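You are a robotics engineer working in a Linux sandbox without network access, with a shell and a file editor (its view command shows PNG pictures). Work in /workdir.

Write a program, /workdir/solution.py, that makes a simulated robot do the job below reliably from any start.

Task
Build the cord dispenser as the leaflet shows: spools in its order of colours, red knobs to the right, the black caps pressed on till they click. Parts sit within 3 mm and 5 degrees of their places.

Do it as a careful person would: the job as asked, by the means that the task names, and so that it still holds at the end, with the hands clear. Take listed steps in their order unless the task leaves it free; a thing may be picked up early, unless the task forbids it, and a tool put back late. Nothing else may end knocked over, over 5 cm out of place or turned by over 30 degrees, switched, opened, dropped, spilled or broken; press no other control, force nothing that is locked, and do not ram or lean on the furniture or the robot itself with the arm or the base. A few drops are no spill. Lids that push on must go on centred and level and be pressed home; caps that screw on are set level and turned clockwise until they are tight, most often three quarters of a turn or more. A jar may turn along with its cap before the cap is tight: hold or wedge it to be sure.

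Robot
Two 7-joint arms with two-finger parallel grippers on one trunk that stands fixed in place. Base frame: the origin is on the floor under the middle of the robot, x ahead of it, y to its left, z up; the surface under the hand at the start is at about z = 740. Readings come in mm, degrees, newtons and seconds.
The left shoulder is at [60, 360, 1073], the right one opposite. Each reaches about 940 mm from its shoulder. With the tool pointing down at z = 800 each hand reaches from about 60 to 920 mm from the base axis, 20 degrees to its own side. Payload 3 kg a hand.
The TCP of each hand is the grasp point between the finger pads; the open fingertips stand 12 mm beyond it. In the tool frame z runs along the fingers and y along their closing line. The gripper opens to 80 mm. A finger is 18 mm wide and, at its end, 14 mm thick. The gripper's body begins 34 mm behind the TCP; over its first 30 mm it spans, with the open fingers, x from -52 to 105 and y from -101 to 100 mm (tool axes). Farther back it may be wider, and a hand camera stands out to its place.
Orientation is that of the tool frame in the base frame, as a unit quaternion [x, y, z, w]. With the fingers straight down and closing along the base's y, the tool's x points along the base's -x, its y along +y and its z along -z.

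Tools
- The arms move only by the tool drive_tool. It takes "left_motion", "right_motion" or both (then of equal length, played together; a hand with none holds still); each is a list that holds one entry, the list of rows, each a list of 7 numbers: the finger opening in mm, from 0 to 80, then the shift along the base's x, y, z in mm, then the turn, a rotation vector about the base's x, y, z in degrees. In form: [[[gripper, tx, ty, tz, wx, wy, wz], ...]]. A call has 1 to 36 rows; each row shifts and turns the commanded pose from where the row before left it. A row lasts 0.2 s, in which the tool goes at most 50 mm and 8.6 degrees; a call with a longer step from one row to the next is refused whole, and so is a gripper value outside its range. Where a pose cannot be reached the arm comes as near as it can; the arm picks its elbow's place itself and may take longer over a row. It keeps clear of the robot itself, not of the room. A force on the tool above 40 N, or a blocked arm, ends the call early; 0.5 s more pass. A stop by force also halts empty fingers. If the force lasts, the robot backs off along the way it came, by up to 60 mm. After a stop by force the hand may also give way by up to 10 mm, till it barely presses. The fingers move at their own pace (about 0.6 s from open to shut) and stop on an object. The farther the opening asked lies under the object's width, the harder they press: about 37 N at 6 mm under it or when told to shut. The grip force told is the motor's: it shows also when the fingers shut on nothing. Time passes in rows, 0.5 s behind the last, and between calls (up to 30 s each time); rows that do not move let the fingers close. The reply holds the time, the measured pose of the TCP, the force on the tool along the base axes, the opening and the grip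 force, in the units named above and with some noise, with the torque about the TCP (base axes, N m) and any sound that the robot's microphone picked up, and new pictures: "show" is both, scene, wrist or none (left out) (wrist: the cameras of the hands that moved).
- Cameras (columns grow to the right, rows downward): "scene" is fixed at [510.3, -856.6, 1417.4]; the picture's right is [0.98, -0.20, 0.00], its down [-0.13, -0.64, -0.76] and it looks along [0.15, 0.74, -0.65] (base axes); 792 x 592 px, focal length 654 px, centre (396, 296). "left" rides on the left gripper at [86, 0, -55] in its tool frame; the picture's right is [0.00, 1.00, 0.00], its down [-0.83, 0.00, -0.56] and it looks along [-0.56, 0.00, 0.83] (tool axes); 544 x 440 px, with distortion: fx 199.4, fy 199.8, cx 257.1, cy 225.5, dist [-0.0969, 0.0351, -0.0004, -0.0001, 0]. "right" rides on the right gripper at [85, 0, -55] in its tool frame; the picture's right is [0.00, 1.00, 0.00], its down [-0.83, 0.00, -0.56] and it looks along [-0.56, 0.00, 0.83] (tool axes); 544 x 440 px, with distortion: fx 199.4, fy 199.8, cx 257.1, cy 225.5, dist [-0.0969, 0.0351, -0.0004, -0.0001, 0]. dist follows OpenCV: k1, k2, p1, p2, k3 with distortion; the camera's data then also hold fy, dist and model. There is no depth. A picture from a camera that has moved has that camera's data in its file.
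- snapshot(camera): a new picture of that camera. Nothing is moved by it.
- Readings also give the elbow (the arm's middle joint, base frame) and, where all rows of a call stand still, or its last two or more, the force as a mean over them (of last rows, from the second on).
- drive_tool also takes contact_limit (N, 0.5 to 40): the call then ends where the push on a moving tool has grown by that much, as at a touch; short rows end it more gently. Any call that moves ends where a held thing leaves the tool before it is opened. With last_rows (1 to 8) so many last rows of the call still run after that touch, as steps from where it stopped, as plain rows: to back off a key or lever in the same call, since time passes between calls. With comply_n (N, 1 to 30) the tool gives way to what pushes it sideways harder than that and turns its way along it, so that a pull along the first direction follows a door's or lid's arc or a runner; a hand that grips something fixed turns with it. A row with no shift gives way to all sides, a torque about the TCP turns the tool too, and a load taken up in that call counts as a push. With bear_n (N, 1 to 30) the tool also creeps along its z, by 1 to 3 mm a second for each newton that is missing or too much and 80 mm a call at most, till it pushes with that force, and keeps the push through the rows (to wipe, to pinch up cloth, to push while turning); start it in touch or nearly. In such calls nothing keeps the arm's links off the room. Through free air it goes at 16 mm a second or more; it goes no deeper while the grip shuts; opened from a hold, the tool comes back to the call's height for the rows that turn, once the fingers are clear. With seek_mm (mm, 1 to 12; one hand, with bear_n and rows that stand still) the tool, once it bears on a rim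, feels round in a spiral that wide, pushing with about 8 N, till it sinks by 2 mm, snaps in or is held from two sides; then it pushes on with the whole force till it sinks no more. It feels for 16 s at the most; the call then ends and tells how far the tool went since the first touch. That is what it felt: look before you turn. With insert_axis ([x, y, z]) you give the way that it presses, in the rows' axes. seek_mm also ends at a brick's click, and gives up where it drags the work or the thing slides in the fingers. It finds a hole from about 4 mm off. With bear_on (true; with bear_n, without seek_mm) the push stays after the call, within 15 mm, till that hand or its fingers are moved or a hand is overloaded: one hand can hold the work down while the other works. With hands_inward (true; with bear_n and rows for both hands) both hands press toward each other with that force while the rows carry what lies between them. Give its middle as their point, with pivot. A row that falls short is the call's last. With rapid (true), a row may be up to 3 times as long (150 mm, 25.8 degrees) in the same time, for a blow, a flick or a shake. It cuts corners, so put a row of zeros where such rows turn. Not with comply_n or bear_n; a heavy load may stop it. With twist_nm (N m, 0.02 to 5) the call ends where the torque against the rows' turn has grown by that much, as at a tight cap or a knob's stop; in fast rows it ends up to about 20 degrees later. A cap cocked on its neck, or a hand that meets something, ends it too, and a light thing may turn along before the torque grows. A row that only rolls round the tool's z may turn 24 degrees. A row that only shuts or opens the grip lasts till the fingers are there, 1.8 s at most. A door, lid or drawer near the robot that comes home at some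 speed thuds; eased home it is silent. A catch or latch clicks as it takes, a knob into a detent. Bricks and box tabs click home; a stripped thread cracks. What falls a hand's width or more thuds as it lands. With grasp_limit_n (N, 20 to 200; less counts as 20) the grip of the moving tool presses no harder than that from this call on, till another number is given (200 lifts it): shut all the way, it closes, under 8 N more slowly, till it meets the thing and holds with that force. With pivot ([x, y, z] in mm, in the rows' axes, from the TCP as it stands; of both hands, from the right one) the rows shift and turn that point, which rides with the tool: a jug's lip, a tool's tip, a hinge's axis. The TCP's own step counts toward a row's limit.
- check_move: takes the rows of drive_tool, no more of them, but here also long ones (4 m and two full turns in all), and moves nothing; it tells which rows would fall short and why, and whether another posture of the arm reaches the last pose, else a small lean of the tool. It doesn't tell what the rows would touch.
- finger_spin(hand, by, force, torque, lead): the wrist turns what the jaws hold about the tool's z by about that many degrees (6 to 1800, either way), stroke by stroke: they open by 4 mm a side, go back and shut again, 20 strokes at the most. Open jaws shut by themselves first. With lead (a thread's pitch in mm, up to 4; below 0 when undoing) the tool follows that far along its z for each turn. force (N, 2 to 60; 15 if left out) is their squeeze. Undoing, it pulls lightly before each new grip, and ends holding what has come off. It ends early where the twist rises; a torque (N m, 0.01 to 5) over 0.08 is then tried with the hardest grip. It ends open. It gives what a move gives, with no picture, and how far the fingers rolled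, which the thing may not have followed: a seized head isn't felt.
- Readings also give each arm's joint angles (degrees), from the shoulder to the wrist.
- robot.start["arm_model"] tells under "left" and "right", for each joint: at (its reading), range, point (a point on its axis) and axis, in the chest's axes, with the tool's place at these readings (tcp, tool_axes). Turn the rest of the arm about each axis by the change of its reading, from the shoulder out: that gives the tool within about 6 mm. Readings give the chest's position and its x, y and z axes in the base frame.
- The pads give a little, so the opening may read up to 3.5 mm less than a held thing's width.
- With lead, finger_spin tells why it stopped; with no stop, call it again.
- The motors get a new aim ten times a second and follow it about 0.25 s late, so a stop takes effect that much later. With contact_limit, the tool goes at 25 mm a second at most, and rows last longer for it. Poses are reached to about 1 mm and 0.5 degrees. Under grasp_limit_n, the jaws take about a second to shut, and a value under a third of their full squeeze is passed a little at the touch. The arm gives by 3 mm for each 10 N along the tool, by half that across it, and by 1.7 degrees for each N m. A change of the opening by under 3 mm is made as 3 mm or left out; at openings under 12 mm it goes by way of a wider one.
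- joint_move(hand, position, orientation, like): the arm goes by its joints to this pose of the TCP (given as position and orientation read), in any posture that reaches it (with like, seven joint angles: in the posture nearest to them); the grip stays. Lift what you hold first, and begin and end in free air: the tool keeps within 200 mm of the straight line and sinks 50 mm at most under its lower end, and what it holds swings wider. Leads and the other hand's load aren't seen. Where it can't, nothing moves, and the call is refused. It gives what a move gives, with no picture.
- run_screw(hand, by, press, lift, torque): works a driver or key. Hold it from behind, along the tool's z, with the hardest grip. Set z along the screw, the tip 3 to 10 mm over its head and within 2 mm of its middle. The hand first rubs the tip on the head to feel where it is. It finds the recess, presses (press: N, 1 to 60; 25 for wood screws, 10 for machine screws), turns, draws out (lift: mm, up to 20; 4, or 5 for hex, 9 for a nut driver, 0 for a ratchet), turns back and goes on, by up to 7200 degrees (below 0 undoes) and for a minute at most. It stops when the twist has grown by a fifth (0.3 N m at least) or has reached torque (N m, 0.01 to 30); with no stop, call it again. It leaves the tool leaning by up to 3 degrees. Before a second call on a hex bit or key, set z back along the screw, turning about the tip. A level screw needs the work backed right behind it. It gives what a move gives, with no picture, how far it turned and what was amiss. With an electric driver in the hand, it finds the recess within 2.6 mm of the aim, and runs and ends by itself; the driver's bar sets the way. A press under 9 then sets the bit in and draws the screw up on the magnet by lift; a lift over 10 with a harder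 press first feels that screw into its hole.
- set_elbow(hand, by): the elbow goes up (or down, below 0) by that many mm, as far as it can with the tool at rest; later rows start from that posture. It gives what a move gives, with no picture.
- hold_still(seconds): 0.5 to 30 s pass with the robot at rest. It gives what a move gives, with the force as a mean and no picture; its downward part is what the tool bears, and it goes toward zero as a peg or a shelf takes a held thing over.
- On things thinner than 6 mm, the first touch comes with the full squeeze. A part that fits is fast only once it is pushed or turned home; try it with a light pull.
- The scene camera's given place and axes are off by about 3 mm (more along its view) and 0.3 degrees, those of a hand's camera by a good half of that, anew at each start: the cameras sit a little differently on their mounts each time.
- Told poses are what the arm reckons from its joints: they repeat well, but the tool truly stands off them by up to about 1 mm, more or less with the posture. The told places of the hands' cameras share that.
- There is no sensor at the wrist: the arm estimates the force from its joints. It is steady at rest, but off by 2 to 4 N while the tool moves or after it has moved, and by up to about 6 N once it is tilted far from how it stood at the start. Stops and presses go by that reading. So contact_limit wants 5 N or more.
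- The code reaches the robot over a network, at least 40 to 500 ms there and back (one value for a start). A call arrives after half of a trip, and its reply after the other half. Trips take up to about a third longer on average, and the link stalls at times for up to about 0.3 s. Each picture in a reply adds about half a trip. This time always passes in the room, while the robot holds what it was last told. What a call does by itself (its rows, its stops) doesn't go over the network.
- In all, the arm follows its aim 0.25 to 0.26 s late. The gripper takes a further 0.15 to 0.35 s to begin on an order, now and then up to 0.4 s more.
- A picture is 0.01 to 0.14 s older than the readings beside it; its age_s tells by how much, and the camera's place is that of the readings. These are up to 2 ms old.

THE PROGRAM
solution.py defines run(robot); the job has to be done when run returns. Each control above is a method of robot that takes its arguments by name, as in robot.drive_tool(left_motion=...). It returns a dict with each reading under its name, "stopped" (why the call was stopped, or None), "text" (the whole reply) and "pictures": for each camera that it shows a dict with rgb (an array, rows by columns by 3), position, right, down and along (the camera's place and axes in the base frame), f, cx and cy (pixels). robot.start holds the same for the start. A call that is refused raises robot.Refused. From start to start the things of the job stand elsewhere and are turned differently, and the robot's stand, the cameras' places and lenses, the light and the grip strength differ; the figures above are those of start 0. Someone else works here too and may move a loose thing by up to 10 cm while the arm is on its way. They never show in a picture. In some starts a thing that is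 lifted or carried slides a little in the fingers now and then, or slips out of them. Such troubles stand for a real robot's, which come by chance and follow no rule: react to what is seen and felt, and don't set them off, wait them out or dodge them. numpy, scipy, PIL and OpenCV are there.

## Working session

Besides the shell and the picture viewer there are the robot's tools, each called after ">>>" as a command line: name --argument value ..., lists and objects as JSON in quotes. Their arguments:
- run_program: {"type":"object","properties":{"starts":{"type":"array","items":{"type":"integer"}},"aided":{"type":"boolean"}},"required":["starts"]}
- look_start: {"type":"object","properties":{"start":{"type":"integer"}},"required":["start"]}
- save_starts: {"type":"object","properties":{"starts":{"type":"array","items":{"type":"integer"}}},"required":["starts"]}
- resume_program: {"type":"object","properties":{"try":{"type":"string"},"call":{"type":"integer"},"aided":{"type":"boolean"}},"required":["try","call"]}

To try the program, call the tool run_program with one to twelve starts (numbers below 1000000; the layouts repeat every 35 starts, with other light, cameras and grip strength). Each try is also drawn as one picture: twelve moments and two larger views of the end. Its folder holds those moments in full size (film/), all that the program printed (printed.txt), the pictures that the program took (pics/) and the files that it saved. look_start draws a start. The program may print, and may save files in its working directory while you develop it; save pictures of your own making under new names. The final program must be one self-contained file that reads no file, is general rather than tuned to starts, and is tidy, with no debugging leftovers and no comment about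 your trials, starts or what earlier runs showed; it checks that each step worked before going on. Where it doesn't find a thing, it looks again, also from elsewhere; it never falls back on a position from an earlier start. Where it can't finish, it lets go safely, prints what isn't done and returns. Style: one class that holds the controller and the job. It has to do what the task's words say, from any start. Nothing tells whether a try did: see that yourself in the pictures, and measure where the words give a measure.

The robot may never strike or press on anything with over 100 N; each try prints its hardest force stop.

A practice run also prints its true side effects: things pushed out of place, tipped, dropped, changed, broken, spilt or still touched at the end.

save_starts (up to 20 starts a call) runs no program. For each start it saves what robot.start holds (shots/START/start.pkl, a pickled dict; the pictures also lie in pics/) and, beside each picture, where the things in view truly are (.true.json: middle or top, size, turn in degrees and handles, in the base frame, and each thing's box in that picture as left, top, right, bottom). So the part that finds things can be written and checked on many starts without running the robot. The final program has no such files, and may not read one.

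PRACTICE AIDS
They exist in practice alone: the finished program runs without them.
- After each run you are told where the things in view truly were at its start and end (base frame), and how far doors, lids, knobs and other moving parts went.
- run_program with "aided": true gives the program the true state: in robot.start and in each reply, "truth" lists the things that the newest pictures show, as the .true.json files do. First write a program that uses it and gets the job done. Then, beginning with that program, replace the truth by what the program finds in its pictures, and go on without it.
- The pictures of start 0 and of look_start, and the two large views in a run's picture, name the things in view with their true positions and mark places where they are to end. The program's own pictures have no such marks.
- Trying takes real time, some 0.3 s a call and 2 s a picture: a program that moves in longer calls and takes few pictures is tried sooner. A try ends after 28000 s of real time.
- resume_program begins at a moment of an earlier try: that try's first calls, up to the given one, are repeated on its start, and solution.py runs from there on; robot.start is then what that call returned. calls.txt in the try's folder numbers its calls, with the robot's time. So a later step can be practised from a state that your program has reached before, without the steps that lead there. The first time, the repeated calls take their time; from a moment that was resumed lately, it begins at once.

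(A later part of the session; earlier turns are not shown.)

```bash
cd /workdir; sed -n 401,800p dev/job.py
```

```text
            view = self.see_plinth("right", again=True)[0]
            if rod.local is None or self.find_along([self.screened(view, rod)], rod, button_outline, redness) < 0.6:
                self.locate(rod)
                if not self.threaded(rod):
                    rod.local = None
                    raise Setback("the rod is not in its holes")
                self.put_along(rod, point_in(self.plinth, rod.pose[:3])[0])
            excess = rod.local[0] - KNOB_X
            if abs(excess) < leeway:
                return
            if excess > 6:
                plan = self.plan(rod, [rod.goal], ("right",))
                if not plan:
                    raise Setback("the knob cannot be gripped")
                self.back_plinth(rod)
                self.close_on(rod, plan, together=True)
                self.take(rod, plan)
                self.thread(rod, KNOB_X + excess)
            else:
                self.nudge(rod, ("right",))
            leeway += 0.3
        raise Setback("the rod does not stay in its place")

    def nudge(self, part, hands):
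        """Slides a rod, or a spool on its rod, the last millimetres to its seat."""
        plan = self.plan(part, [], hands, tight=True)
        if not plan:
            raise Setback(f"no way to grip {part.name}")
        self.close_on(part, plan)
        self.settle(plan.hand, shifted(self.measured(plan.hand), (part.goal - part.pose)[:3]), speed=1)
        self.open_and_leave(plan.hand, plan.grasp.width)
        self.put_along(part, part.seat[0])

    def finish(self):
        """Presses down a cheek that has ridden up, and moves back a spool that has been pushed along."""
        for leeway in (1.3, 1.6, 1.9, 2.2, 2.6):
            views = self.see_plinth("left", again=True)
            errors = [self.cheek_error(cheek, views) for cheek in self.cheeks]
            risen = [(cheek, error) for cheek, error in zip(self.cheeks, errors)
                     if error is not None and max(error[2], abs(error[4])) > leeway]
            astray = [spool for spool in self.spools.values() if abs(spool.local[0] - spool.seat[0]) > max(leeway, 2)]
            if risen:
                self.press_down(*risen[0])
            elif astray:
                self.nudge(max(astray, key=lambda spool: abs(spool.local[0] - spool.seat[0])), ("left",))
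            else:
                return
        raise Setback("a cheek or a spool does not stay in its place")

    def press_down(self, cheek, error):
        hand = HANDS[cheek.seat[0] > 0]
        top = point_on(cheek.goal, (np.clip(8 * error[4], -20, 20), 0, CHEEK_HALF[2] + 12))
        above = pose_at(top + 15 * Z, self.plinth[3] + 180 * (hand == "right"))
        self.travel(hand, above, opening=0, rest=2)
        self.correct(hand, above, 1.0)
        self.drive_on(hand, -20 * Z, speed=2, feel=14, rest=2)
        self.drive_on(hand, 30 * Z, speed=10)

    def set_cap(self, cap, rod):
        """Slips the cap on and presses it home between the fingers of both hands, so that the cheeks bear nothing."""
        cap.seat = pose_at((KNOB_X - ROD_TIP + CAP_DEPTH - 9, *rod.seat[1:3]))
        behind_knob, behind_cap = rod.seat[:3] + (9 + CLICK / 2) * X, cap.seat[:3] - (9 + CLICK / 2) * X
        if cap.clicked:
            return
        self.bring_plinth()
        self.see_plinth("left", again=True)
        if cap.local is None:
            self.fetch(cap, ("left",), [shifted(cap.seat, -2 * X), shifted(cap.seat, -20 * X)])
            self.arrive("left", lambda: shifted(self.holding_at(compose(self.plinth, shifted(cap.seat, -40 * X))), 35 * Z))
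            self.put_finger("right", behind_knob)
            self.slip_on(cap)
            if not cap.clicked:
                self.put_finger("left", behind_cap)
        else:
            self.put_finger("left", behind_cap - CLICK * X)
            self.put_finger("right", behind_knob)
            self.drive_on("left", CLICK * axes_of(*self.plinth[3:])[:, 0], speed=2, rest=1)
        self.press_home(cap)

    def finger_at(self, hand, place, gap=0.0):
        """The hand's pose at which the flat side of its shut fingers stands so far outside this place of the plinth's frame."""
        return compose(self.plinth, pose_at(np.add(place, ((9.2 + gap) * SIDES[hand], 0, 4))))

    def put_finger(self, hand, place):
        self.travel(hand, self.finger_at(hand, place, 12), together=True, opening=0)
        self.settle(hand, self.finger_at(hand, place, 5), speed=2.5)
        self.move(hand, self.finger_at(hand, place), speed=2.5, rest=1)

    def span(self, left):
        """How far along the plinth this point of the left hand is from the side of the right fingers."""
        points = point_on(self.measured("right"), (-9, 0, -4)), point_on(self.measured("left"), left)
        return np.subtract(*point_in(self.plinth, points))[0]

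    def squeeze(self, cap, line, step):
        """Brings each hand so much nearer to the other, keeping them to their line, and tells whether they were stopped."""
        axis, clicks = axes_of(*self.plinth[3:])[:, 0], self.clicks
        drifts = {hand: (line[hand] - self.measured(hand))[:3] for hand in HANDS}
        common = sum(drifts.values()) @ axis / 2
        try:
            return self.move_both({
                hand: shifted(self.aim[hand], 0.8 * (drift + (common - drift @ axis) * axis) - step * SIDES[hand] * axis)
                for hand, drift in drifts.items()}, speed=15, rest=2)
        finally:
            cap.clicked |= self.clicks > clicks

    def push(self):
        return max(abs(self.reading[hand + "_force"] @ axes_of(*self.plinth[3:])[:, 0]) for hand in HANDS)

    def slip_on(self, cap):
        """Slides the held cap over the rod's tip, as far as it readily goes, while the right fingers back the knob."""
        backing = self.measured("right")
        for step in AROUND:
            before, on = (self.holding_at(compose(self.plinth, shifted(cap.seat, [x, *2.2 * step])), self.aim["left"])
                          for x in (-16, 0))
            self.settle("left", before, speed=8)
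            self.move("left", on, feel=9, rest=2)
            if self.span(self.load.held[:3]) < ROD_TIP + 18 - CAP_DEPTH + CLICK + 1:
                line = {"left": on, "right": backing}
                for _ in range(4):
                    if self.squeeze(cap, line, 2.5) or cap.clicked or self.push() > 11:
                        break
                self.move_both({hand: self.measured(hand) for hand in HANDS}, speed=3, rest=1)
                return self.let_go(cap.goal, cap.seat)
            self.drive_on("left", before[:3] - on[:3], speed=4)
        raise Setback("the cap does not go over the rod's tip")

    def press_home(self, cap):
        """Presses cap and knob toward each other, a little harder each time, until the cap clicks. One that droops is lifted."""
        axis, line = axes_of(*self.plinth[3:])[:, 0], {hand: self.measured(hand) for hand in HANDS}
        length, lifts = ROD_TIP + 9 + 18 - CAP_DEPTH, 0
        missing = stopped = False
        for _ in range(18):
            if cap.clicked or missing or stopped:
                break
            stopped = self.squeeze(cap, line, 2.5 if self.push() < 29 else cap.last_push)
            excess = self.span((9, 0, -4)) - length
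            missing = excess < -6
            if excess > 3 and self.push() > 5 and lifts < 4:
                line["left"], lifts = shifted(line["left"], Z), lifts + 1
        self.move_both({hand: shifted(line[hand], 8 * SIDES[hand] * axis) for hand in HANDS}, speed=4, rest=1)
        self.move_both({hand: shifted(self.aim[hand], 70 * Z) for hand in HANDS}, speed=20)
        self.plinth_seen_by = None
        if not cap.clicked:
            cap.last_push = min(cap.last_push + 2.5, 13)
            if missing:
                cap.local, cap.lost = None, True
            raise Setback("the cap has not clicked")

    # ------------------------------------------------------ where things are

    def survey(self, attempt=0):
        """Looks over the whole table, each attempt from other places, and finds its edge, the boards and the plinth."""
        ahead, aside, heading = ((700, 0, 0), (660, 60, 15), (730, -60, -15))[attempt % 3]
        views = []
        for hand, y in (("right", -430), ("left", 130), ("right", -140)):
            views.append(self.look_from(hand, pose_at((ahead, y + aside, 970), heading, -12)))
        headings = np.arange(-150.0, -29.0, 2)
        rod_board = find_rectangles(views, ROD_BOARD_HALF, warmth, (BOARD_TOP, TABLE), headings)[0][0]
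        boards = find_rectangles(views, SPOOL_BOARD_HALF, warmth, (BOARD_TOP, TABLE), headings, 12)
        spool_board = max(boards, key=lambda found: found[1] - (distance(found[0], rod_board) < 170))[0]
        if self.table is None:
            edge = find_table_edge(views)
            self.table = compose(edge, pose_at(point_in(edge, (rod_board + spool_board)[:3] / 2) * Y))
        for old, new, kinds in ((self.rod_board, rod_board, (ROD, CHEEK)), (self.spool_board, spool_board, (SPOOL, CAP))):
            for part in self.parts:
                if part.kind in kinds and part.cradle is not None and distance(old, new) > 6:
                    part.cradle = None
        self.rod_board, self.spool_board = rod_board, spool_board
        self.seek_plinth(views)
        for part in self.standing():
            if part.local is None and (part.untouched or part.kind is not CHEEK):
                if all(distance(pose, part.pose) > 15 for pose in self.sightings(part, views)):
                    part.lost = True
        for part in self.parts:
            if part.lost and part.pose is not None and (part.untouched or part.kind is not CHEEK):
                self.place_roughly(part, views)
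        return views

    def seek_plinth(self, views):
        pose, _ = find_rectangles(views, PLINTH_HALF, darkness, (PLINTH_TOP, TABLE + 2), np.arange(-150.0, -29.0, 2))[0]
        if self.plinth is None or distance(pose, self.plinth) > 14 or abs(pose[3] - self.plinth[3]) > 6:
            self.move_plinth(pose)
            self.plinth_seen_by = None

    def move_plinth(self, pose):
        self.plinth = pose
        for part in self.parts:
            if part.seat is not None:
                part.goal = compose(pose, part.seat)
            if part.local is not None:
                part.pose = compose(pose, part.local)

    def see_plinth(self, hand, again=False):
        """Measures the plinth, and the spools on it, with this hand's camera. The first time, it measures the camera too."""
        if self.plinth_seen_by == hand and not again:
            return None
        first = hand not in self.calibrated and not self.load
        spread = [5, 5, 1, 3] + ([3, 3, 3, 0.25, 0.25, 0.25] if first else [0] * 6)
        slots = [np.sign(cheek.seat[0]) for cheek in self.cheeks if cheek.local is None]

        def model(numbers, view):
            outline = plinth_outline(pose_at(numbers[:3], numbers[3]), mounted(view, numbers[4:]), slots)
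            return np.vstack([outline, pad_outline(view)]) if first else outline

        for attempt in range(5):
            if attempt > 1:
                self.survey(attempt)
            views = [self.screened(self.look_at(hand, self.plinth[:3], self.plinth[3] + 90 + SIDES[hand] * turn, 200 + 15 * attempt))
                     for turn in ((90, 45, 0) if first else (65, 0))]
            for offsets in ([(0, 0, 0)], product((0, -11, 11), (0, -11, 11), (0, -5, 5))):
                numbers, score = best_of(fit(views, model, np.r_[self.plinth[:2] + (x, y), PLINTH_TOP, self.plinth[3] + turn, self.mount[hand]],
                                             spread) for x, y, turn in offsets)
                if score > 0.7:
                    break
            if score > 0.55:
                self.mount[hand], self.plinth_seen_by = numbers[4:], hand
                self.calibrated |= {hand} if first else set()
                self.move_plinth(pose_at(numbers[:3], numbers[3]))
                views = [mounted(view, self.mount[hand]) for view in views]
                self.check_spools(views)
                return views
            self.seek_plinth([mounted(views[-1], self.mount[hand])])
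        raise Setback("the plinth is not to be found")

    def plinth_stays(self, view):
        slots = [np.sign(cheek.seat[0]) for cheek in self.cheeks if cheek.local is None]
        pose, score = fit([self.screened(view)], lambda pose, view: plinth_outline(pose, view, slots), self.plinth, [3, 3, 0, 2, 0, 0],
                          widths=(5, 3, 2))
        shift = np.cross((pose - self.plinth)[:3], unit(self.plinth[:3] - view.eye))
        return score > 0.55 and np.linalg.norm(shift) < 1.8 and abs(pose[3] - self.plinth[3]) < 1.2

    def check_spools(self, views):
        """Sees whether the spools that were laid are still there, and where along their rows."""
        for spool in self.spools.values():
            if spool.local is None:
                continue
            shares = [coverage(self.screened(view, spool), spool.colour, spool.pose, 12, 13.9) for view in views]
            clear = [view for view, share in zip(views, shares) if share is not None]
            if clear and max(share or 0 for share in shares) < 0.3 and not self.has_rod(spool):
                spool.local, spool.lost = None, True
            elif clear:
                self.find_along(clear, spool, spool_outline, lambda view: chroma(view, spool.colour))

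    def find_along(self, views, part, outline, channel):
        """Measures where along its row a spool or a knob lies, and tells how well that fits."""
        local, score = best_of(fit(views, lambda local, view: outline(compose(self.plinth, local), view),
                                   shifted(part.local, along * X), [4, 0.3, 0.3, 0, 0, 0], channel, swell=0.6)
                               for along in (0, -5, 5))
        if score > 0.4:
            self.put_along(part, local[0])
        return score

    def put_along(self, part, x):
        part.local = np.r_[x, part.seat[1:]]
        part.pose, part.lost = compose(self.plinth, part.local), False

    def cheek_error(self, cheek, views):
        """The cheek's pose as seen from its goal; None if it is not near there."""
        pose, score = fit([self.screened(view, cheek) for view in views], cheek_outline, cheek.goal, [1.5, 1.5, 3, 1, 3, 0],
                          widths=(5, 3, 2))
        return relative(cheek.goal, pose) if score > 0.4 else None

    def cheek_stands(self, cheek, views):
        error = self.cheek_error(cheek, views)
        if error is not None and np.abs(error[:5]).max() < 2.2:
            return True
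        cheek.local, cheek.lost = None, error is None
        cheek.pose = cheek.goal if error is None else compose(cheek.goal, error)
        return False

    def threaded(self, rod):
        return on_line(rod, rod.pose[:3])

    def strain(self, site):
        """By how much the arms would have to overreach if the plinth stood here."""
        return max(stretch("left", compose(site, pose_at((SPOOL_PITCH, ROW_Y, 20)))) - REACH + 8,
                   stretch("right", compose(site, pose_at((-SLOT_X, 0, 25), 90, 8))) - REACH + 8, 0)

    def plinth_sites(self, cost):
        """The places, square to the table's edge, to which the plinth can be slid, in the order of their cost."""
        sites = [pose_at((*point_on(self.table, (x, y, 0))[:2], PLINTH_TOP), self.table[3] - 90)
                 for x in np.arange(PLINTH_HALF[1] + 14, 280, 6) for y in np.arange(-180, 180, 6)]
        others = self.obstacles(lambda part: part.local is not None, table=False, plinth=False)
        for site in sorted(sites, key=cost):
            if not any(overlap(boxes_at(self.plinth + (site - self.plinth) * share, PLINTH_SHAPE, margin), others)
                       for share, margin in ((1, 13), (0.75, 5), (0.5, 3), (0.25, 0))):
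                yield site

    def plinth_site(self):
        """The nearest place at which the plinth is best reached."""
        return next(self.plinth_sites(lambda site: self.strain(site) + 0.03 * distance(site, self.plinth)), self.plinth)

    def lookalikes(self, part):
        """The poses of known parts that might be taken for this one: those of its colour, and for a cap the spools' shadows."""
        return [mate.pose for mate in self.standing(part) if mate.colour == part.colour or part.kind is CAP and mate.kind is SPOOL]

    def sightings(self, part, views):
        """The poses at which these views suggest the part, the likeliest first."""
        known = self.lookalikes(part)
        if part.kind is CHEEK:
            found = [(compose(self.rod_board, holder), 0.3) for holder in HOLDERS]
            if part.lost and part.pose is not None:
                found += [(pose, 0.95 - score) for view in views
                          for pose, score in seek_cheeks([view], known, cheeks_by_holes(view), 2.5, 5) if score > 0.62]
        else:
            found = [(pose_at(place), abs(np.log(width / part.kind.blob)) + 0.15 * np.linalg.norm(unit(view.eye - place)[:2]))
                     for view in views for place, width in find_blobs(view, part.colour, TABLE + 24)
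                     if 0.6 < width / part.kind.blob < 1.35 and 0 < point_in(self.table, place)[0] < 400]
        last = self.spool_board if part.pose is None and part.kind in (SPOOL, CAP) else part.pose
        poses = []
        for pose, _ in sorted(found, key=lambda item: item[1] + (0 if last is None else distance(item[0], last) / 600)):
            if all(distance(pose, taken) > 24 for taken in known + poses):
                poses.append(pose)
        return poses

    def place_roughly(self, part, views):
        best = 0.3
        for guess in self.sightings(part, views)[:4]:
            pose, score = guess, 1.0
            if part.kind is not CHEEK:
                view = min(views, key=lambda view: distance(view.eye, guess) + 999 * ~in_sight(view, guess[:3]))
                pose, score = part.kind.measure([view], part, guess)
            if score > best:
                part.pose, part.lost, part.rough, best = pose, False, True, score
            if best > 0.7:
                break

    def locate(self, part):
        """Measures the part from close by: where it was last seen, else wherever a survey suggests it."""
        for attempt in range(4):
            guesses = self.sightings(part, self.survey(attempt - 1))[:3] if attempt else [part.pose] * (part.pose is not None)
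            for guess in guesses:
                pose = self.examine(part, guess)
                if pose is not None:
                    moved = not attempt and not part.lost and distance(pose, part.pose) > 15
                    part.pose, part.lost, part.rough = pose, False, False
                    if not moved:
                        return
                    break
            else:
                part.local, part.lost = None, True
        raise Setback(f"{part.name} is not to be found")

    def examine(self, part, guess):
        """The part's pose as measured from two sides; None if it is not near the guess."""
        usual = "left" if part.kind in (SPOOL, CAP) else "right"
        hand = min(HANDS, key=lambda hand: max(stretch(hand, pose_at(guess[:3])), REACH + 40) + 30 * (hand != usual))

        def look(turn, back=0):
            gap = 170 if part.kind in (CHEEK, ROD) else 140
            return self.screened(self.look_at(hand, guess[:3], bearing(hand, guess) + turn * SIDES[hand], gap + back), part)

        if part.kind is CHEEK:
            for back in (50, 0, 0) if part.lost else (0, 0):
                pose, score = measure_cheek([look(0, back), look(70, back)], guess, self.lookalikes(part))
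                if score > 0.6 and distance(pose, guess) < 50 and not back:
                    return pose
                if score > 0.45:
                    guess = pose
                elif not back:
                    break
            return None
        for _ in range(3):
            view = look(0)
            place = self.unclaimed_blob(view, part, guess)
            if place is None:
                return None
            near, guess = distance(place, guess) < 25, pose_at(place, *guess[3:])
            if near:
                break
        pose, score = part.kind.measure([view, look(70)], part, guess)
        if score < 0.42 or not TABLE < pose[2] < TABLE + 90:
            return None
        return self.facing_bore(hand, pose) if part.kind is CAP else pose

    def unclaimed_blob(self, view, part, guess):
        known = self.lookalikes(part)
        places = [place for place, width in find_blobs(view, part.colour, guess[2])
                  if 0.6 < width / part.kind.blob < 1.35 and distance(place, guess) < 160 and point_in(self.table, place)[0] > 0
                  and all(distance(place, pose) > 18 for pose in known)]
        return min(places, key=lambda place: distance(place, guess), default=None)

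    def facing_bore(self, hand, cap):
        """The cap's pose with its x toward the bore, found by a look at one of its ends."""
        heading = min((cap[3], cap[3] + 180), key=lambda heading: abs(wrist_turn(hand, pose_at(cap[:3], heading))))
        view = self.look_at(hand, cap[:3], heading, 140, 8)
        end = np.sign(point_in(cap, view.eye)[0])
        return cap if (hollowness(view, cap, end) > 0.27) == (end > 0) else compose(cap, pose_at((0, 0, 0), 180))

    # ------------------------------------------------------ gripping, carrying

    def obstacles(self, ignored=lambda part: False, table=True, plinth=True):
        """The boxes of all that is known to stand about."""
        things = [(self.spool_board, SPOOL_BOARD_SHAPE), (self.rod_board, ROD_BOARD_SHAPE),
                  (self.leaflet, [((30, 0, 150), (30, 185, 150))]), (self.plinth if plinth else None, PLINTH_SHAPE),
                  (self.table, VERGES),
                  (pose_at(TABLE * Z), [((0, 0, -100 if table else -3000), (2000, 2000, 100))]),
                  *((part.pose, part.kind.shape) for part in self.standing() if not ignored(part))]
        return np.vstack([boxes_at(pose, shape) for pose, shape in things if pose is not None])
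```

```bash
cd /workdir; sed -n 801,1200p dev/job.py
```

```text
    def standing(self, without=None):
        return [part for part in self.parts if not part.lost and part is not without and not (self.load and self.load.part is part)]

    def screened(self, view, without=None):
        """The view, told which parts may hide something from it."""
        poses = [(part.pose, part.kind) for part in self.standing(without) if not part.rough]
        if self.load:
            poses.append((compose(self.measured(self.load.hand), self.load.held), self.load.part.kind))
        view.blocks = [(compose(pose, pose_at(middle)), np.add(half, -1.5 if kind is SPOOL else 0.5))
                       for pose, kind in poses for middle, half in kind.shape if distance(pose, view.eye) < 350]
        return view

    def grips(self, part, start, hands, tight=False, hopeful=False):
        """The free ways to grip the part at start.

        Tight ones may brush what stands about; hopeful ones disregard what is only roughly known.
        """
        obstacles, grips = self.obstacles(lambda mate: mate is part or hopeful and mate.rough), []
        for (rank, hand), grasp in product(enumerate(hands), part.kind.grasps + part.kind.spare_grasps * tight):
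            hold = best_hold(hand, part, [start], grasp.pose, grasp.width + FINGER_ROOM, obstacles, roll=9 + 16 * tight)
            squeezed = tight and not hold and best_hold(hand, part, [start], grasp.pose, grasp.width + 2, obstacles, roll=25)
            if hold or squeezed:
                cost, pose = hold or squeezed
                grips.append(Record(cost=cost + grasp.penalty + 20 * rank + 25 * (not hold), hand=hand, grasp=grasp, start=start,
                                    pose=pose, opening=grasp.width + (FINGER_ROOM if hold else 6)))
        return sorted(grips, key=lambda grip: grip.cost)

    def best_grip(self, part, grips, goals):
        """The best of these grips with which the part can be brought to all the goals."""
        obstacles, least, best = self.obstacles(lambda mate: mate is part), np.inf, None
        for grip in grips:
            hold = grip.cost < least and best_hold(grip.hand, part, goals, grip.grasp.pose, grip.grasp.width + FINGER_ROOM,
                                                   obstacles, grip.pose)
            if hold and grip.cost + hold[0] < least:
                least, best = grip.cost + hold[0], grip
        return best

    def plan(self, part, goals, hands, start=None, **options):
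        """The best grip that takes the part from start, or from where it lies, straight to the goals."""
        grips = [grip for grip in self.grips(part, part.pose if start is None else start, hands, **options) if not grip.grasp.give]
        return self.best_grip(part, grips, goals) if goals else next(iter(grips), None)

    def stances(self, part, place, rests):
        return [pose_at((*place[:2], TABLE + height), self.table[3] + turn, pitch, roll)
                for height, pitch, roll in rests for turn in (0, 180, 90, -90)]

    def resting_places(self, part):
        """Free poses in which the part can be left to be gripped anew: empty cradles, then open places on the table."""
        cradles = [mate.cradle for mate in self.parts if mate.kind is part.kind and mate.cradle is not None]
        yield from sorted((cradle for cradle in cradles if all(distance(cradle, mate.pose) > 35 for mate in self.standing())),
                          key=lambda cradle: distance(cradle, part.pose))
        obstacles = self.obstacles(lambda mate: mate is part, table=False)
        places = [point_on(self.table, (x, y, 0)) for x in range(70, 330, 20) for y in range(-450, 451, 12)]
        places = [place for place in places if min(stretch(hand, pose_at(place)) for hand in HANDS) < REACH - 10]
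        places.sort(key=lambda place: distance(place, part.pose) + distance(place, self.plinth))
        for rest, margin in product(part.kind.rests, (45, 22)):
            offered = []
            for pose in (pose for place in places for pose in self.stances(part, place, [rest])):
                if not (any(old[3] == pose[3] and distance(old, pose) < 55 for old in offered)
                        or overlap(boxes_at(pose, part.kind.shape, margin), obstacles)):
                    offered.append(pose)
                    yield pose

    def relay(self, part, tight, useful):
        """Takes the part to a useful resting place, if it can."""
        grips = self.grips(part, part.pose, sorted(HANDS, key=lambda hand: stretch(hand, pose_at(part.pose[:3]))), tight)
        for rest in self.resting_places(part) if grips else ():
            grip = self.best_grip(part, grips, [rest])
            if grip and useful(settled(part, rest)):
                self.pick(part, grip)
                self.set_down(rest)
                return True
        return False

    def fetch(self, part, hands, seats, located=False):
        """Picks the part up so that it can go to these poses on the plinth; if need be, it first moves it or its neighbours."""
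        def leads_on(rest):
            return self.plan(part, goals, hands, rest, tight=tight)

        def turns_over(rest):
            grips = self.grips(part, rest, HANDS, tight=True)
            return any(self.best_grip(part, grips, [stance]) and leads_on(settled(part, stance))
                       for stance in self.stances(part, rest, part.kind.rests))

        for attempt in range(7):
            if attempt or not located:
                self.locate(part)
            goals = [compose(self.plinth, seat) for seat in seats]
            if not self.plan(part, goals, hands) and self.plan(part, goals, hands, hopeful=True):
                for mate in self.neighbours(part, 130):
                    if mate.rough:
                        self.locate(mate)
            for tight in (False, True):
                grip = self.plan(part, goals, hands, tight=tight)
                if grip:
                    self.pick(part, grip)
                    return grip.hand
                if self.relay(part, tight, leads_on):
                    break
            else:
                if not self.relay(part, True, turns_over):
                    self.make_room(part)
        raise Setback(f"no way to grip {part.name}")

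    def neighbours(self, part, reach):
        return sorted((mate for mate in self.standing(part) if distance(mate.pose, part.pose) < reach),
                      key=lambda mate: distance(mate.pose, part.pose))

    def make_room(self, part):
        """Gives the fingers room round a part: slides it clear, or moves a loose neighbour or else the plinth away."""
        if part.kind is CHEEK and self.slide_clear(part):
            return
        for mate in self.neighbours(part, 75):
            if mate.kind is SPOOL and not (mate.local is not None and self.has_rod(mate)) or mate.kind is CAP and mate.local is None:
                self.locate(mate)
                if self.relay(mate, True, lambda rest: distance(rest, part.pose) > 70):
                    return
        if self.cheeks[0].local is not None and part.pose[2] < PLINTH_TOP and distance(part.pose, self.plinth) < 220:
            away = shifted(self.plinth, 75 * unit((self.plinth - part.pose)[:3] * [1, 1, 0]))
            self.slide_plinth(next(self.plinth_sites(lambda site: distance(site, away)), self.plinth))
            self.locate(part)
            if self.relay(part, True, lambda rest: distance(rest, part.pose) > 70):
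                return self.bring_plinth()
        raise Setback(f"no way to grip {part.name}")

    def slide_clear(self, cheek):
        """Presses the fingertips on a cheek that lies on its side, and slides it to an open place, if there is one."""
        along, face, _ = axes_of(*cheek.pose[3:]).T
        heading, obstacles = np.degrees(np.arctan2(along[1], along[0])), self.obstacles(lambda mate: mate is cheek, table=False)
        options = []
        for length, way in product(range(30, 181, 15), range(0, 360, 10)) if abs(face[2]) > 0.8 else ():
            shift = length * axes_of(heading + way)[:, 0]
            end = pose_at((*(cheek.pose[:3] + shift)[:2], TABLE + CHEEK_HALF[1]), heading, 0, 90)
            if point_in(self.table, end[:3])[0] > 45 and not overlap(boxes_at(end, [((0, 0, 0), CHEEK_HALF + (5, 0, 22))]), obstacles):
                rubs = sum(overlap(boxes_at(shifted(cheek.pose, share * shift), CHEEK.shape, margin), obstacles)
                           for share, margin in product((0.2, 0.4, 0.6, 0.8), (-4, -1.5, 1)))
                options.append((length + 30 * rubs, shift, end))
        options.sort(key=lambda option: option[0])
        useful = (option for option in options if self.grips(cheek, option[2], HANDS, tight=True))
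        for (_, shift, end), hand, pitch, turn in product(islice(useful, 30), reversed(HANDS), (0, -22, 22, -35, 35), range(0, 360, 45)):
            start = pose_at(cheek.pose[:3] + 20 * Z, heading + turn, pitch)
            if all(stretch(hand, pose) < REACH and abs(wrist_turn(hand, pose)) < 150
                   and not overlap(boxes_at(pose, hand_shape(0)), obstacles)
                   for pose in (shifted(start, share * shift) for share in (0, 0.33, 0.67, 1))):
                self.travel(hand, shifted(start, 15 * Z), opening=0, rest=2)
                self.move(hand, shifted(start, -10 * Z), feel=7)
                self.drive({hand: self.rows(hand, [], rest=3) + self.rows(hand, [shifted(self.aim[hand], shift)], 6)}, bear_n=14)
                self.aim[hand], cheek.pose = self.measured(hand), end
                self.drive_on(hand, 45 * Z, speed=10)
                return True
        return False

    def close_on(self, part, plan, together=False):
        """Lowers the open fingers round the part and shuts them."""
        hand, width = plan.hand, plan.grasp.width
        rise = heights(boxes_at(plan.start, part.kind.shape))[1] + 18 - plan.pose[2]
        above = shifted(plan.pose, rise * way_out(plan.pose))
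        self.travel(hand, above, together=together, opening=min(plan.opening + 6 * (part.kind is CHEEK), 80), rest=2)
        self.correct(hand, above, 1.0)
        if self.move(hand, plan.pose, feel=11, rest=2):
            self.correct(hand, plan.pose, 1.2 if part.kind is SPOOL else 0.7)
        if distance(self.measured(hand), plan.pose) > 3.5 or not -3.5 - plan.grasp.give < self.grip(hand, 0) - width < 2.5:
            part.bad_grasps.append(plan.pose)
            self.open_and_leave(hand, width)
            raise Setback(f"the fingers did not get hold of {part.name}")

    def take(self, part, plan):
        """Notes how the part sits between the shut fingers."""
        held = compose(relative(self.measured(plan.hand), plan.pose) * [1, 0, 1, 0, 1, 0], inverse(plan.grasp.pose))
        width = self.reading[plan.hand + "_grip_width"] if plan.grasp.give else plan.grasp.width
        self.load = Record(hand=plan.hand, part=part, width=width, origin=plan.start, gripped=held, held=held)
        part.local, part.bad_grasps = None, []

    def pick(self, part, plan):
        self.close_on(part, plan)
        self.take(part, plan)
        if part.untouched and part.kind is not CHEEK and plan.start[2] > TABLE + 18:
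            part.cradle = plan.start
        part.untouched = False
        self.drive_on(plan.hand, 24 * Z, speed=10)

    def note_slide(self, view):
        """Allows for it if a held cheek or rod has slid in the fingers; spools and caps are set by feel."""
        if self.load and self.load.part.kind in (CHEEK, ROD):
            view.blocks = []
            held, score = measure_slide(view, self.load.part, self.load.gripped)
            if score > 0.55:
                self.load.held = held

    def holding_at(self, pose, near=None):
        """The hand's pose at which the held part has this pose: the best one, or the one most like near."""
        load = self.load
        best = near is None and best_hold(load.hand, load.part, [pose], inverse(load.held), load.width + FINGER_ROOM,
                                          self.obstacles(), self.aim[load.hand])
        if best:
            return best[1]
        options = [way[0] for way in holds(load.hand, load.part, [pose], inverse(load.held))]
        if not options:
            raise Setback(f"{load.part.name} cannot be taken there")
        return min(options, key=lambda hold: angle_between(hold, self.aim[load.hand] if near is None else near))

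    def arrive(self, hand, where):
        """Takes the hand to where() near the plinth, and sees whether the plinth and the held part are still as they were."""
        self.see_plinth(hand)
        view = self.travel(hand, where(), show=True)
        if not self.plinth_stays(view):
            self.see_plinth(hand, again=True)
            view = self.travel(hand, where(), show=True)
        self.note_slide(view)

    def set_down(self, pose):
        hand, kind = self.load.hand, self.load.part.kind
        self.note_slide(self.travel(hand, shifted(self.holding_at(pose), 40 * Z), show=kind in (CHEEK, ROD)))
        target = self.holding_at(pose)
        if kind is CHEEK and pose[2] > TABLE + 35 and abs(axes_of(*pose[3:])[2, 2]) > 0.9:
            self.ease_in(hand, target)
        else:
            self.settle(hand, shifted(target, 18 * Z), speed=8)
            self.move(hand, shifted(target, -Z), feel=8, rest=2)
        self.let_go(settled(self.load.part, pose))

    def let_go(self, pose, local=None):
        load, self.load = self.load, None
        load.part.pose, load.part.local, load.part.lost = pose, local, False
        self.open_and_leave(load.hand, load.width)

    def open_and_leave(self, hand, width):
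        self.opening[hand] = width + FINGER_ROOM
        self.play(hand, self.rows(hand, [], rest=5) + self.rows(hand, [shifted(self.aim[hand], 42 * way_out(self.aim[hand]))], 10))

    def lose(self):
        """The held part is gone; it is to be sought under the hand, a little way back."""
        load, self.load = self.load, None
        load.part.pose, load.part.lost = compose(self.measured(load.hand), load.held), True
        if load.part.kind is not ROD or not self.threaded(load.part):
            back = (load.origin - load.part.pose)[:2]
            load.part.pose[:3] = *load.part.pose[:2] + unit(back) * min(np.linalg.norm(back) / 3, 35), TABLE + 22

    # ---------------------------------------------------------------- looking

    def find_mount(self, hand):
        """A first measure of how the hand's camera sits, from its own finger pads."""
        picture = self.reading["pictures"][hand]
        self.gains[hand] = white_balance(picture)
        view = make_view(picture, self.reading[hand + "_position"], self.reading[hand + "_grip_width"], np.zeros(6))
        self.mount[hand] = best_of(fit([view], lambda mount, view: pad_outline(mounted(view, mount)), [0.8 * a, b, 0.6 * a, 0, 0, 0],
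                                       [4, 4, 4, 0.1, 0.1, 0.2], widths=(5, 3, 2, 2)) for a, b in product((-3, 0, 3), repeat=2))[0]

    def view(self, hand):
        return make_view(self.reading["pictures"][hand], self.reading[hand + "_position"], self.reading[hand + "_grip_width"],
                         self.mount[hand], self.gains[hand])

    def look_from(self, hand, pose):
        """A picture from this pose, or from as near it as the hand can safely go."""
        while stretch(hand, pose) > REACH - 6:
            pose = shifted(pose, 5 * unit(SHOULDERS[hand] - pose[:3]) * [1, 1, 0])
        while pose[2] < 1000 and not self.free(hand, [pose], 80):
            pose = shifted(pose, 8 * Z)
        return self.travel(hand, pose, opening=80, show=True)

    def look_at(self, hand, target, heading, gap, pitch=0.0):
        ahead = axes_of(heading, pitch) @ DOWN @ (CAMERA_PLACE + gap * CAMERA_AXES[:, 2])
        return self.look_from(hand, pose_at(target - ahead, heading, pitch))

    # ----------------------------------------------------------------- moving

    def measured(self, hand):
        axes = Rotation.from_quat(self.reading[hand + "_orientation"]).as_matrix() @ DOWN
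        return pose_from(self.reading[hand + "_position"], axes, self.aim[hand][3])

    def rows(self, hand, poses, speed=40, spin=7.5, rest=0, start=None):
        """Rows that lead the hand through these poses, each with the pose at which it leaves the hand."""
        rows, last = [], self.aim[hand] if start is None else start
        for pose in poses:
            pose = unwound(hand, last, pose)
            turn = max(abs(pose[3] - last[3]), angle_between(last, pose)) + np.abs(pose[4:] - last[4:]).max() / 2
            for step in blend(last, pose, int(max(distance(last, pose) / speed, turn / spin)) + 2)[1:]:
                twist = Rotation.from_matrix(axes_of(*step[3:]) @ axes_of(*last[3:]).T).as_rotvec()
                rows.append(([self.opening[hand], *(step - last)[:3], *np.degrees(twist)], step))
                last = step
        return rows + [([self.opening[hand], 0, 0, 0, 0, 0, 0], last)] * rest

    def drive(self, rows, **options):
        """Plays each hand's rows, and tells whether they were stopped."""
        try:
            self.reading = self.robot.drive_tool(
                **{hand + "_motion": [[[float(value) for value in row] for row, _ in own]] for hand, own in rows.items()}, **options)
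        except self.robot.Refused as refusal:
            raise Setback(str(refusal))
        self.clicks += any(line.startswith("heard") and ("snap" in line or "click" in line) for line in self.reading["text"].splitlines())
        for hand, own in rows.items():
            self.aim[hand] = own[-1][1]
            if self.reading["stopped"]:
                self.aim[hand] = self.measured(hand)
        if self.load and (self.reading[self.load.hand + "_grip_width"] < self.load.width - 5
                          or "left the tool" in (self.reading["stopped"] or "")):
            name = self.load.part.name
            self.lose()
            raise Setback(f"{name} slipped out of the fingers")
        return bool(self.reading["stopped"])

    def play(self, hand, rows, feel=None, show=False):
        """With feel, it goes slowly and gives False where it meets that many newtons; with show, it ends with a picture."""
        for first in range(0, len(rows), 36):
            options = {"contact_limit": feel} if feel else {"show": "wrist"} if show and first + 36 >= len(rows) else {}
            if self.drive({hand: rows[first:first + 36]}, **options):
                if feel:
                    return False
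                raise Setback(f"the {hand} hand was stopped: {self.reading['stopped']}")
        return True

    def move(self, hand, *poses, speed=40, spin=7.5, rest=0, feel=None):
        return self.play(hand, self.rows(hand, poses, min(speed, 4) if feel else speed, spin, rest), feel)

    def move_both(self, goals, speed, rest=0):
        """Moves the hands together, and tells whether they were stopped."""
        rows = {hand: self.rows(hand, [goals[hand]], speed) for hand in HANDS}
        count = max(map(len, rows.values())) + rest
        return self.drive({hand: own + self.rows(hand, [], rest=count - len(own), start=own[-1][1]) for hand, own in rows.items()})

    def drive_on(self, hand, shift, **options):
        return self.move(hand, shifted(self.aim[hand], shift), **options)

    def settle(self, hand, pose, **options):
        self.move(hand, pose, rest=2, **options)
        self.correct(hand, pose)

    def correct(self, hand, pose, leeway=0.5):
        """Brings the hand from near this pose to within leeway of it, if its joints allow."""
        if distance(self.aim[hand], pose) > 0.1:
            self.move(hand, pose, speed=8, rest=2)
        for _ in range(4):
            error = unwound(hand, self.aim[hand], pose) - self.measured(hand)
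            if np.abs(error / [1, 1, 1, 0.7, 0.7, 0.7]).max() < leeway or np.abs(error).max() > 8:
                break
            self.move(hand, self.aim[hand] + 0.7 * error, speed=8, rest=2)
        if distance(self.measured(hand), pose) > 3 or angle_between(self.measured(hand), pose) > 3:
            raise Setback(f"the {hand} hand does not reach its place")
        self.aim[hand] = (self.measured(hand) + unwound(hand, self.aim[hand], pose)) / 2

    def grip(self, hand, opening):
        self.opening[hand] = opening
        for _ in range(2):
            if not self.drive({hand: self.rows(hand, [], rest=5)}):
                break
        return self.reading[hand + "_grip_width"]

    def free(self, hand, poses, opening):
        """Whether the hand, and what it holds, keeps well clear of everything at these poses, even if that sinks in the fingers."""
        obstacles = np.vstack([self.obstacles(), boxes_at(pose_at((0, 0, TABLE)), [((0, 0, 0), (2000, 2000, 32))])])
        for pose in poses:
            boxes = [boxes_at(pose, hand_shape(opening), 8)]
            if self.load and self.load.hand == hand:
                held = compose(pose, self.load.held)
                boxes += [boxes_at(shifted(held, -sunk * Z), self.load.part.kind.shape, 8) for sunk in (0, 18)]
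            if overlap(np.vstack(boxes), obstacles):
                return False
        return True

    def travel(self, hand, pose, together=False, opening=None, rest=0, show=False):
        """Goes up as far as needed, across and down to this pose. Unless the hands work together, the other makes way."""
        start = self.aim[hand]
        pose = unwound(hand, start, pose)
        path = blend(start, pose, int(distance(start, pose) / 14 + abs(pose[3] - start[3]) / 8) + 2)
        gaps = path[:, :2] - self.aim[other(hand)][:2]
        if not together and ((np.linalg.norm(gaps, axis=1) < 270) | (SIDES[hand] * gaps[:, 1] > -150)).any():
            self.park(other(hand))
        loaded = self.load and self.load.hand == hand
        opening = self.opening[hand] if loaded or opening is None else opening
        for level in np.arange(min(start[2], pose[2], 1000), 1008, 8):
            path[:, 2] = np.linspace(max(start[2], level), max(pose[2], level), len(path))
            if self.free(hand, path, max(opening, self.opening[hand])):
                break
        rows = self.rows(hand, [path[0]], 20, rest=1) if path[0, 2] > start[2] + 1 else []
        self.opening[hand] = opening
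        descends = path[-1, 2] > pose[2] + 1
        rows += self.rows(hand, [path[-1]], 28 if loaded else 40, 6 if loaded else 7.5, 2 * descends, rows[-1][1] if rows else None)
        rows += self.rows(hand, [pose], 12, rest=2 if show else rest, start=rows[-1][1])
        self.play(hand, rows, show=show)
        if (show or rest > 1) and (distance(self.measured(hand), pose) > 2 or angle_between(self.measured(hand), pose) > 1.5):
            self.aim[hand] = self.measured(hand)
        return self.view(hand) if show else None

    def park(self, hand):
        if distance(self.aim[hand], PARKING[hand]) > 5:
            self.travel(hand, PARKING[hand], together=True, opening=80)


def run(robot):
    Assembler(robot).build()
```

```bash
cd /workdir; cat dev/harness.py; cat w/ed.py w/ev.sh w/st.sh w/tr.sh w/droprun.py; ls runs | tail -30
```

```text
"""Dev only: traces the job, logs views and truth, prints a verdict."""
import pickle,traceback,functools,time
import job
from job import *
np.set_printoptions(precision=1,suppress=True,linewidth=250)
NAMES=dict(cherry='red',canary='yellow',iris='purple',fern='green',cobalt='blue',tangerine='orange')
def short(a):
    if isinstance(a,Record):
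        if hasattr(a,'name'): return a.name[4:]
        if hasattr(a,'cost'): return f'plan({a.hand} {a.grasp.pose} at {a.pose} cost {a.cost:.0f})'
        if hasattr(a,'rgb'): return f'v{getattr(a,"n","")}'
        return '..'
    if isinstance(a,(list,tuple)): return '['+' '.join(map(short,a))+']'
    if callable(a): return getattr(a,'__name__','f')
    if isinstance(a,(float,np.floating)): return f'{a:.2f}'
    return str(a)
TRACED='find_parts read_order set_cheek ease_in bring_plinth set_spool set_rod thread centre_rod set_cap slip_on press_home survey see_plinth plinth_stays cheek_stands locate examine facing_bore fetch close_on note_slide set_down let_go lose recover back_plinth put_finger nudge press_down finish cheek_error make_room slide_clear slide_plinth'.split()
import io
KINDS=dict(SPOOL=SPOOL,CAP=CAP,ROD=ROD,CHEEK=CHEEK)
def dumps(o):
    f=io.BytesIO(); p=pickle.Pickler(f); p.persistent_id=lambda x: next((n for n,k in KINDS.items() if k is x),None); p.dump(o); return f.getvalue()
def state(run,call,name=None):
    c,n,b=[e for e in pickle.load(open(f'/workdir/runs/{run}/states.pkl','rb')) if e[0]<=call and name in(None,e[1])][-1]
    u=pickle.Unpickler(io.BytesIO(b)); u.persistent_load=KINDS.get; s=Assembler.__new__(Assembler); s.__dict__.update(u.load()); return s
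class Traced(Assembler):
    def __init__(s,robot):
        s.f=open('trace.txt','w'); s.depth=0; s.log=[]; s.calls=0; s.truth={}; s.events=[]; s.states=[]; s.last=None
        s.note(robot.start)
        for name in ("measure_slide","measure_cheek"):
            setattr(job,name,s.wrapf(name,getattr(job,name)))
        for k in (SPOOL,CAP,ROD): k.measure=s.wrapf('measure',k.measure)
        super().__init__(robot)
    def wrapf(s,name,f):
        def g(*a):
            r=f(*a); s.say(f'{name} {short(a[0])} {short(a[1]) if name=="measure_cheek" else ""} -> {short(r)}'); return r
        return g
    def say(s,t): s.f.write(f'{s.calls:4d} {getattr(s,"reading",{}).get("time_s",0):6.1f} '+' '*s.depth+t+'\n'); s.f.flush()
    def note(s,r):
        for n in set(t['name'] for t in r.get('truth') or []):
            new=[t for t in r['truth'] if t['name']==n]; old=s.truth.get(n,[])
            if len(new)==1 and len(old)==2: new.append(max(old,key=lambda t:np.linalg.norm(np.subtract(t['centre'],new[0]['centre']))))
            s.truth[n]=new
    def true_of(s,part,near):
        n={v:k+' cord spool' for k,v in NAMES.items()}[part.colour] if part.kind is SPOOL else 'rod cap' if part.kind is CAP else 'spool rod' if part.kind is ROD else 'dispenser cheek'
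        c=point_on(near,(85,0,0)) if part.kind is ROD else near[:3]
        if n not in s.truth: return ''
        t=min(s.truth[n],key=lambda t:distance(np.array(t['centre']),c))
        return f'true-est {point_in(pose_at(c,*near[3:]),t["centre"])} yaw {t["yaw"]} tilt {t["tilt"]}'
    def drive(s,rows,**o):
        s.calls+=1
        try: return super().drive(rows,**o)
        finally:
            r=s.reading; s.note(r); heard=[l for l in r['text'].split('\n') if l.startswith('heard')]
            if r['stopped'] or heard or s.loud: s.say('  '+' '.join(f'{h} {s.measured(h)} F {r[h+"_force"]} w {r[h+"_grip_width"]}' for h in rows)+f' {(r["stopped"] or "")[:70]} {heard or ""}')
            for h in rows:
                if len(rows)==1 and 'contact_limit' not in o and distance(s.aim[h],s.measured(h))>2.5 and not any(rows[h][-1][0][1:]) : s.say(f'  OFF {h} aim {s.aim[h]} by {s.measured(h)-s.aim[h]} j {np.round(r[h+"_joint angles"])} '+' '.join(l for l in r['text'].split('\n') if ': [' not in l and 'grip_w' not in l and 'finger_f' not in l and 'time_s' not in l)[:200])
            if s.watch and s.loud:
                q=s.robot.snapshot(camera=s.watch_cam or list(rows)[0]); s.note(q)
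                s.say('     '+' | '.join(f'{t["name"].split()[-1]} {np.round(point_in(s.plinth,t["centre"])).astype(int)} {t["tilt"]} {t.get("foot_top_z")}' for t in q['truth'] if any(t['name'].endswith(w) for w in s.watch) and distance(np.array(t['centre']),s.plinth)<125))
    drops={}; patience=8
    def play(s,hand,rows,feel=None,show=False):
        """drops: part name -> share of its next long carry at which the fingers open."""
        L=s.load
        if L and L.hand==hand and L.part.name in s.drops and not feel and np.linalg.norm((rows[-1][1]-s.aim[hand])[:2])>45:
            moving=[i for i,(r,_) in enumerate(rows) if np.hypot(r[1],r[2])>1]
            k=moving[int(s.drops.pop(L.part.name)*len(moving))]
            if k<30:
                rows=[([L.width+14 if i>=max(k-2,0) else r[0],*r[1:]],p) for i,(r,p) in enumerate(rows[:k+2])]
                s.say(f'DROP {L.part.name} row {k}'); s.load=None; s.drive({hand:rows}); s.load=L
                s.opening[hand]=0; s.lose(); s.drive({hand:s.rows(hand,[],rest=3)})
                raise Setback(f'{L.part.name} was dropped')
        return super().play(hand,rows,feel,show)
    loud=False; watch=(); watch_cam=None
    def span(s,left):
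        r=super().span(left); s.say(f'span {r:.1f} F {s.reading["left_force"]} {s.reading["right_force"]}'); return r
    def view(s,hand):
        v=super().view(hand); r=s.reading; v.n=len(s.log)
        s.log.append(dict(tag=s.last,h=hand,pic=r['pictures'][hand],read={k:x for k,x in r.items() if k!='pictures'},mount=s.mount[hand].copy(),gains=s.gains[hand],call=s.calls,
            plinth=None if s.plinth is None else s.plinth.copy(),load=s.load and dict(name=s.load.part.name,held=s.load.held,gripped=s.load.gripped)))
        return v
    def after(s,name,a):
        if name=='see_plinth' and 'dispenser plinth' in s.truth:
            t=s.truth['dispenser plinth'][0]; return f' plinth {s.plinth[:4]} true-est {np.r_[t["centre"][:2],t["yaw"]]-s.plinth[[0,1,3]]} '+' '.join(f'{p.colour} {p.local[:4]}' for p in s.spools.values() if p.local is not None)
        if name=='locate': return f' {a[0].pose} '+s.true_of(a[0],a[0].pose)
        if name in('note_slide','arrive') and s.load: return f' held-gripped {relative(s.load.gripped,s.load.held)} '+s.true_of(s.load.part,compose(s.measured(s.load.hand),s.load.held))
        if name=='close_on': return f' w {s.reading[a[1].hand+"_grip_width"]}'
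        return ''
    def verdict(s):
        if not s.truth: return 'no truth'
        for cam in ('scene','left','right'): s.note(s.robot.snapshot(camera=cam))
        t=s.truth['dispenser plinth'][0]; P=pose_at((*t['centre'][:2],768),t['yaw']); out=[]; worst=0; far=0
        def err(t,c,tilt):
            e=point_in(P,t['centre'])-c; return np.linalg.norm(e),e,max(abs(t['tilt']-tilt),abs(wrap(t['yaw']-P[3],90)))
        for n,c,tilt in [('dispenser cheek',(x,0,13.7),0) for x in (73.5,-73.5)]+[(k+' cord spool',(45.7*i,y,14.3),90) for k,i,y in [('fern',-1,28),('cobalt',0,28),('iris',1,28),('cherry',-1,-28),('tangerine',0,-28),('canary',1,-28)]]+[(n,(x,y,13.8),90) for n,x in (('spool rod',3.8),('rod cap',-89.2)) for y in (28,-28)]:
            d,e,a=min((err(t,c,tilt) for t in s.truth[n]),key=lambda r:r[0]); s.say(f'{n} {e} {a}'); worst=max(worst,d)
            if d>30: far+=1
            elif d>2.4 or a>3: out.append(f'{n} {e} {a:.0f}')
        return f'worst {worst:.1f} far {far} '+'; '.join(out)
def trace(name):
    f=getattr(Assembler,name)
    def g(s,*a,**k):
        if name=='see_plinth' and s.plinth_seen_by==a[0] and not k: return None
        if name in('fetch','bring_plinth','recover','close_on'): s.states.append((s.calls,name,dumps({k:v for k,v in s.__dict__.items() if k not in('robot','f','log','states','reading') and not callable(v)})))
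        s.say(name+' '+' '.join(map(short,a))); s.depth+=1; last,s.last=s.last,name
        try:
            r=f(s,*a,**k); x=s.after(name,a)
            if x or r is not None: s.say('= '+('' if r is None else short(r))+x)
            return r
        except Setback as e:
            if not hasattr(e,'told'): e.told=1; s.say(f'SETBACK {e}'); s.events.append(f'{s.calls}:{str(e)[:45]}')
            if len(s.events)>s.patience: raise RuntimeError('too many setbacks')
            raise
        finally: s.depth-=1; s.last=last
    setattr(Traced,name,g)
for n in TRACED: trace(n)
def run(robot,cls=Traced):
    s=cls(robot)
    try: s.build()
    except Exception: s.say(traceback.format_exc()); print('CRASH',traceback.format_exc()[-200:])
    try: v=s.verdict()
    except Exception as e: v=repr(e)
    s.say(f'VERDICT {v} | {s.events}'); print(v[:200],len(s.events))
    pickle.dump(s.log,open('data.pkl','wb')); pickle.dump(s.states,open('states.pkl','wb'))
def resume(robot,run,call,script,name=None,watch=()):
    """script(s) is run from the state saved at that call; watch: true things to print after each call."""
    old=state(run,call,name); assert old.calls==call,old.calls
    s=Traced.__new__(Traced); s.__dict__.update(old.__dict__)
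    s.robot,s.reading,s.f,s.log,s.states,s.depth,s.events=robot,robot.start,open('trace.txt','w'),[],[],0,[]
    job.measure_slide=s.wrapf('measure_slide',job.measure_slide)
    for k in (SPOOL,CAP,ROD): k.measure=s.wrapf('measure',k.measure)
    s.watch=watch
    try: script(s)
    except Exception: s.say(traceback.format_exc()); print('CRASH',traceback.format_exc()[-200:])
    try: v=s.verdict()
    except Exception as e: v=repr(e)
    s.say(f'VERDICT {v} | {s.events}'); print(v[:300],s.events[:6])
    pickle.dump(s.log,open('data.pkl','wb')); pickle.dump(s.states,open('states.pkl','wb'))
def sub(path,old,new,count=1):
    p='/workdir/dev/'+path; s=open(p).read()
    assert s.count(old)>=1,('missing',old[:60])
    assert count==0 or s.count(old)==count,('count',s.count(old),old[:60])
    open(p,'w').write(s.replace(old,new))
def between(path,a,b,new):
    p='/workdir/dev/'+path; s=open(p).read()
    assert s.count(a)==1,('a',s.count(a),a)
    i=s.index(a); j=s.index(b,i+len(a))
    open(p,'w').write(s[:i]+new+s[j:])
#!/bin/bash
# ev.sh RUNPREFIX : setbacks and verdicts
for f in /workdir/runs/$1*/trace.txt; do echo "$(basename $(dirname $f)): $(grep SETBACK $f | sed 's/^ *\([0-9]*\) .*SETBACK \(the \)\?/\1:/' | cut -c1-55 | tr '\n' '|') $(grep VERDICT $f | sed 's/.*VERDICT//; s/|.*//' | cut -c1-120)"; done
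#!/bin/bash
# st.sh run from to : story only
awk -v a=${2:-0} -v b=${3:-99999} '$1+0>=a && $1+0<=b' /workdir/runs/$1/trace.txt | grep -A1 --no-group-separator "locate \|close_on\|set_down\|SETBACK\|slide_\|make_room\|DROP\|heard\|stopped\|force" | grep "true-est.*yaw\|close_on\|set_down\|SETBACK\|slide_\|make_room\|DROP\|heard\|stopped\|force" | sed 's/^ *\([0-9]*\) *[0-9.]* */\1 /; s/  */ /g; s/\[ /[/g; s/\. / /g' | cut -c1-${4:-150}
#!/bin/bash
# tr.sh run from to
awk -v a=${2:-0} -v b=${3:-99999} '$1+0>=a && $1+0<=b' /workdir/runs/$1/trace.txt | grep -v "measure \[\|examine \|plinth_stays v\|= True\|^.\{12\} *= \[ *[0-9]\|note_slide v\|bring_plinth $" | cut -c1-${4:-200}
import sys,random
sys.path.insert(0,'/workdir/dev')
import harness
from harness import *
class T(Traced):
    patience=16
    def build(s):
        parts=random.sample(list(s.spools.values()),3)+[random.choice(s.rods),random.choice(s.caps)]
        s.drops={p.name:random.uniform(0.1,0.95) for p in parts}
        super().build()
def run(robot): random.seed(int(robot.start['pictures']['left']['rgb'].sum())); harness.run(robot,T)
035_start24
036_start25
036_start26
036_start27
036_start28
036_start29
036_start30
037_start17
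037_start21
037_start22
037_start24
037_start31
037_start32
037_start33
037_start34
038_start17
038_start21
038_start22
038_start26
038_start31
038_start34
039_start1
039_start14
039_start22
039_start27
039_start5
039_start9
040_start9
041_start9
042_start9
```

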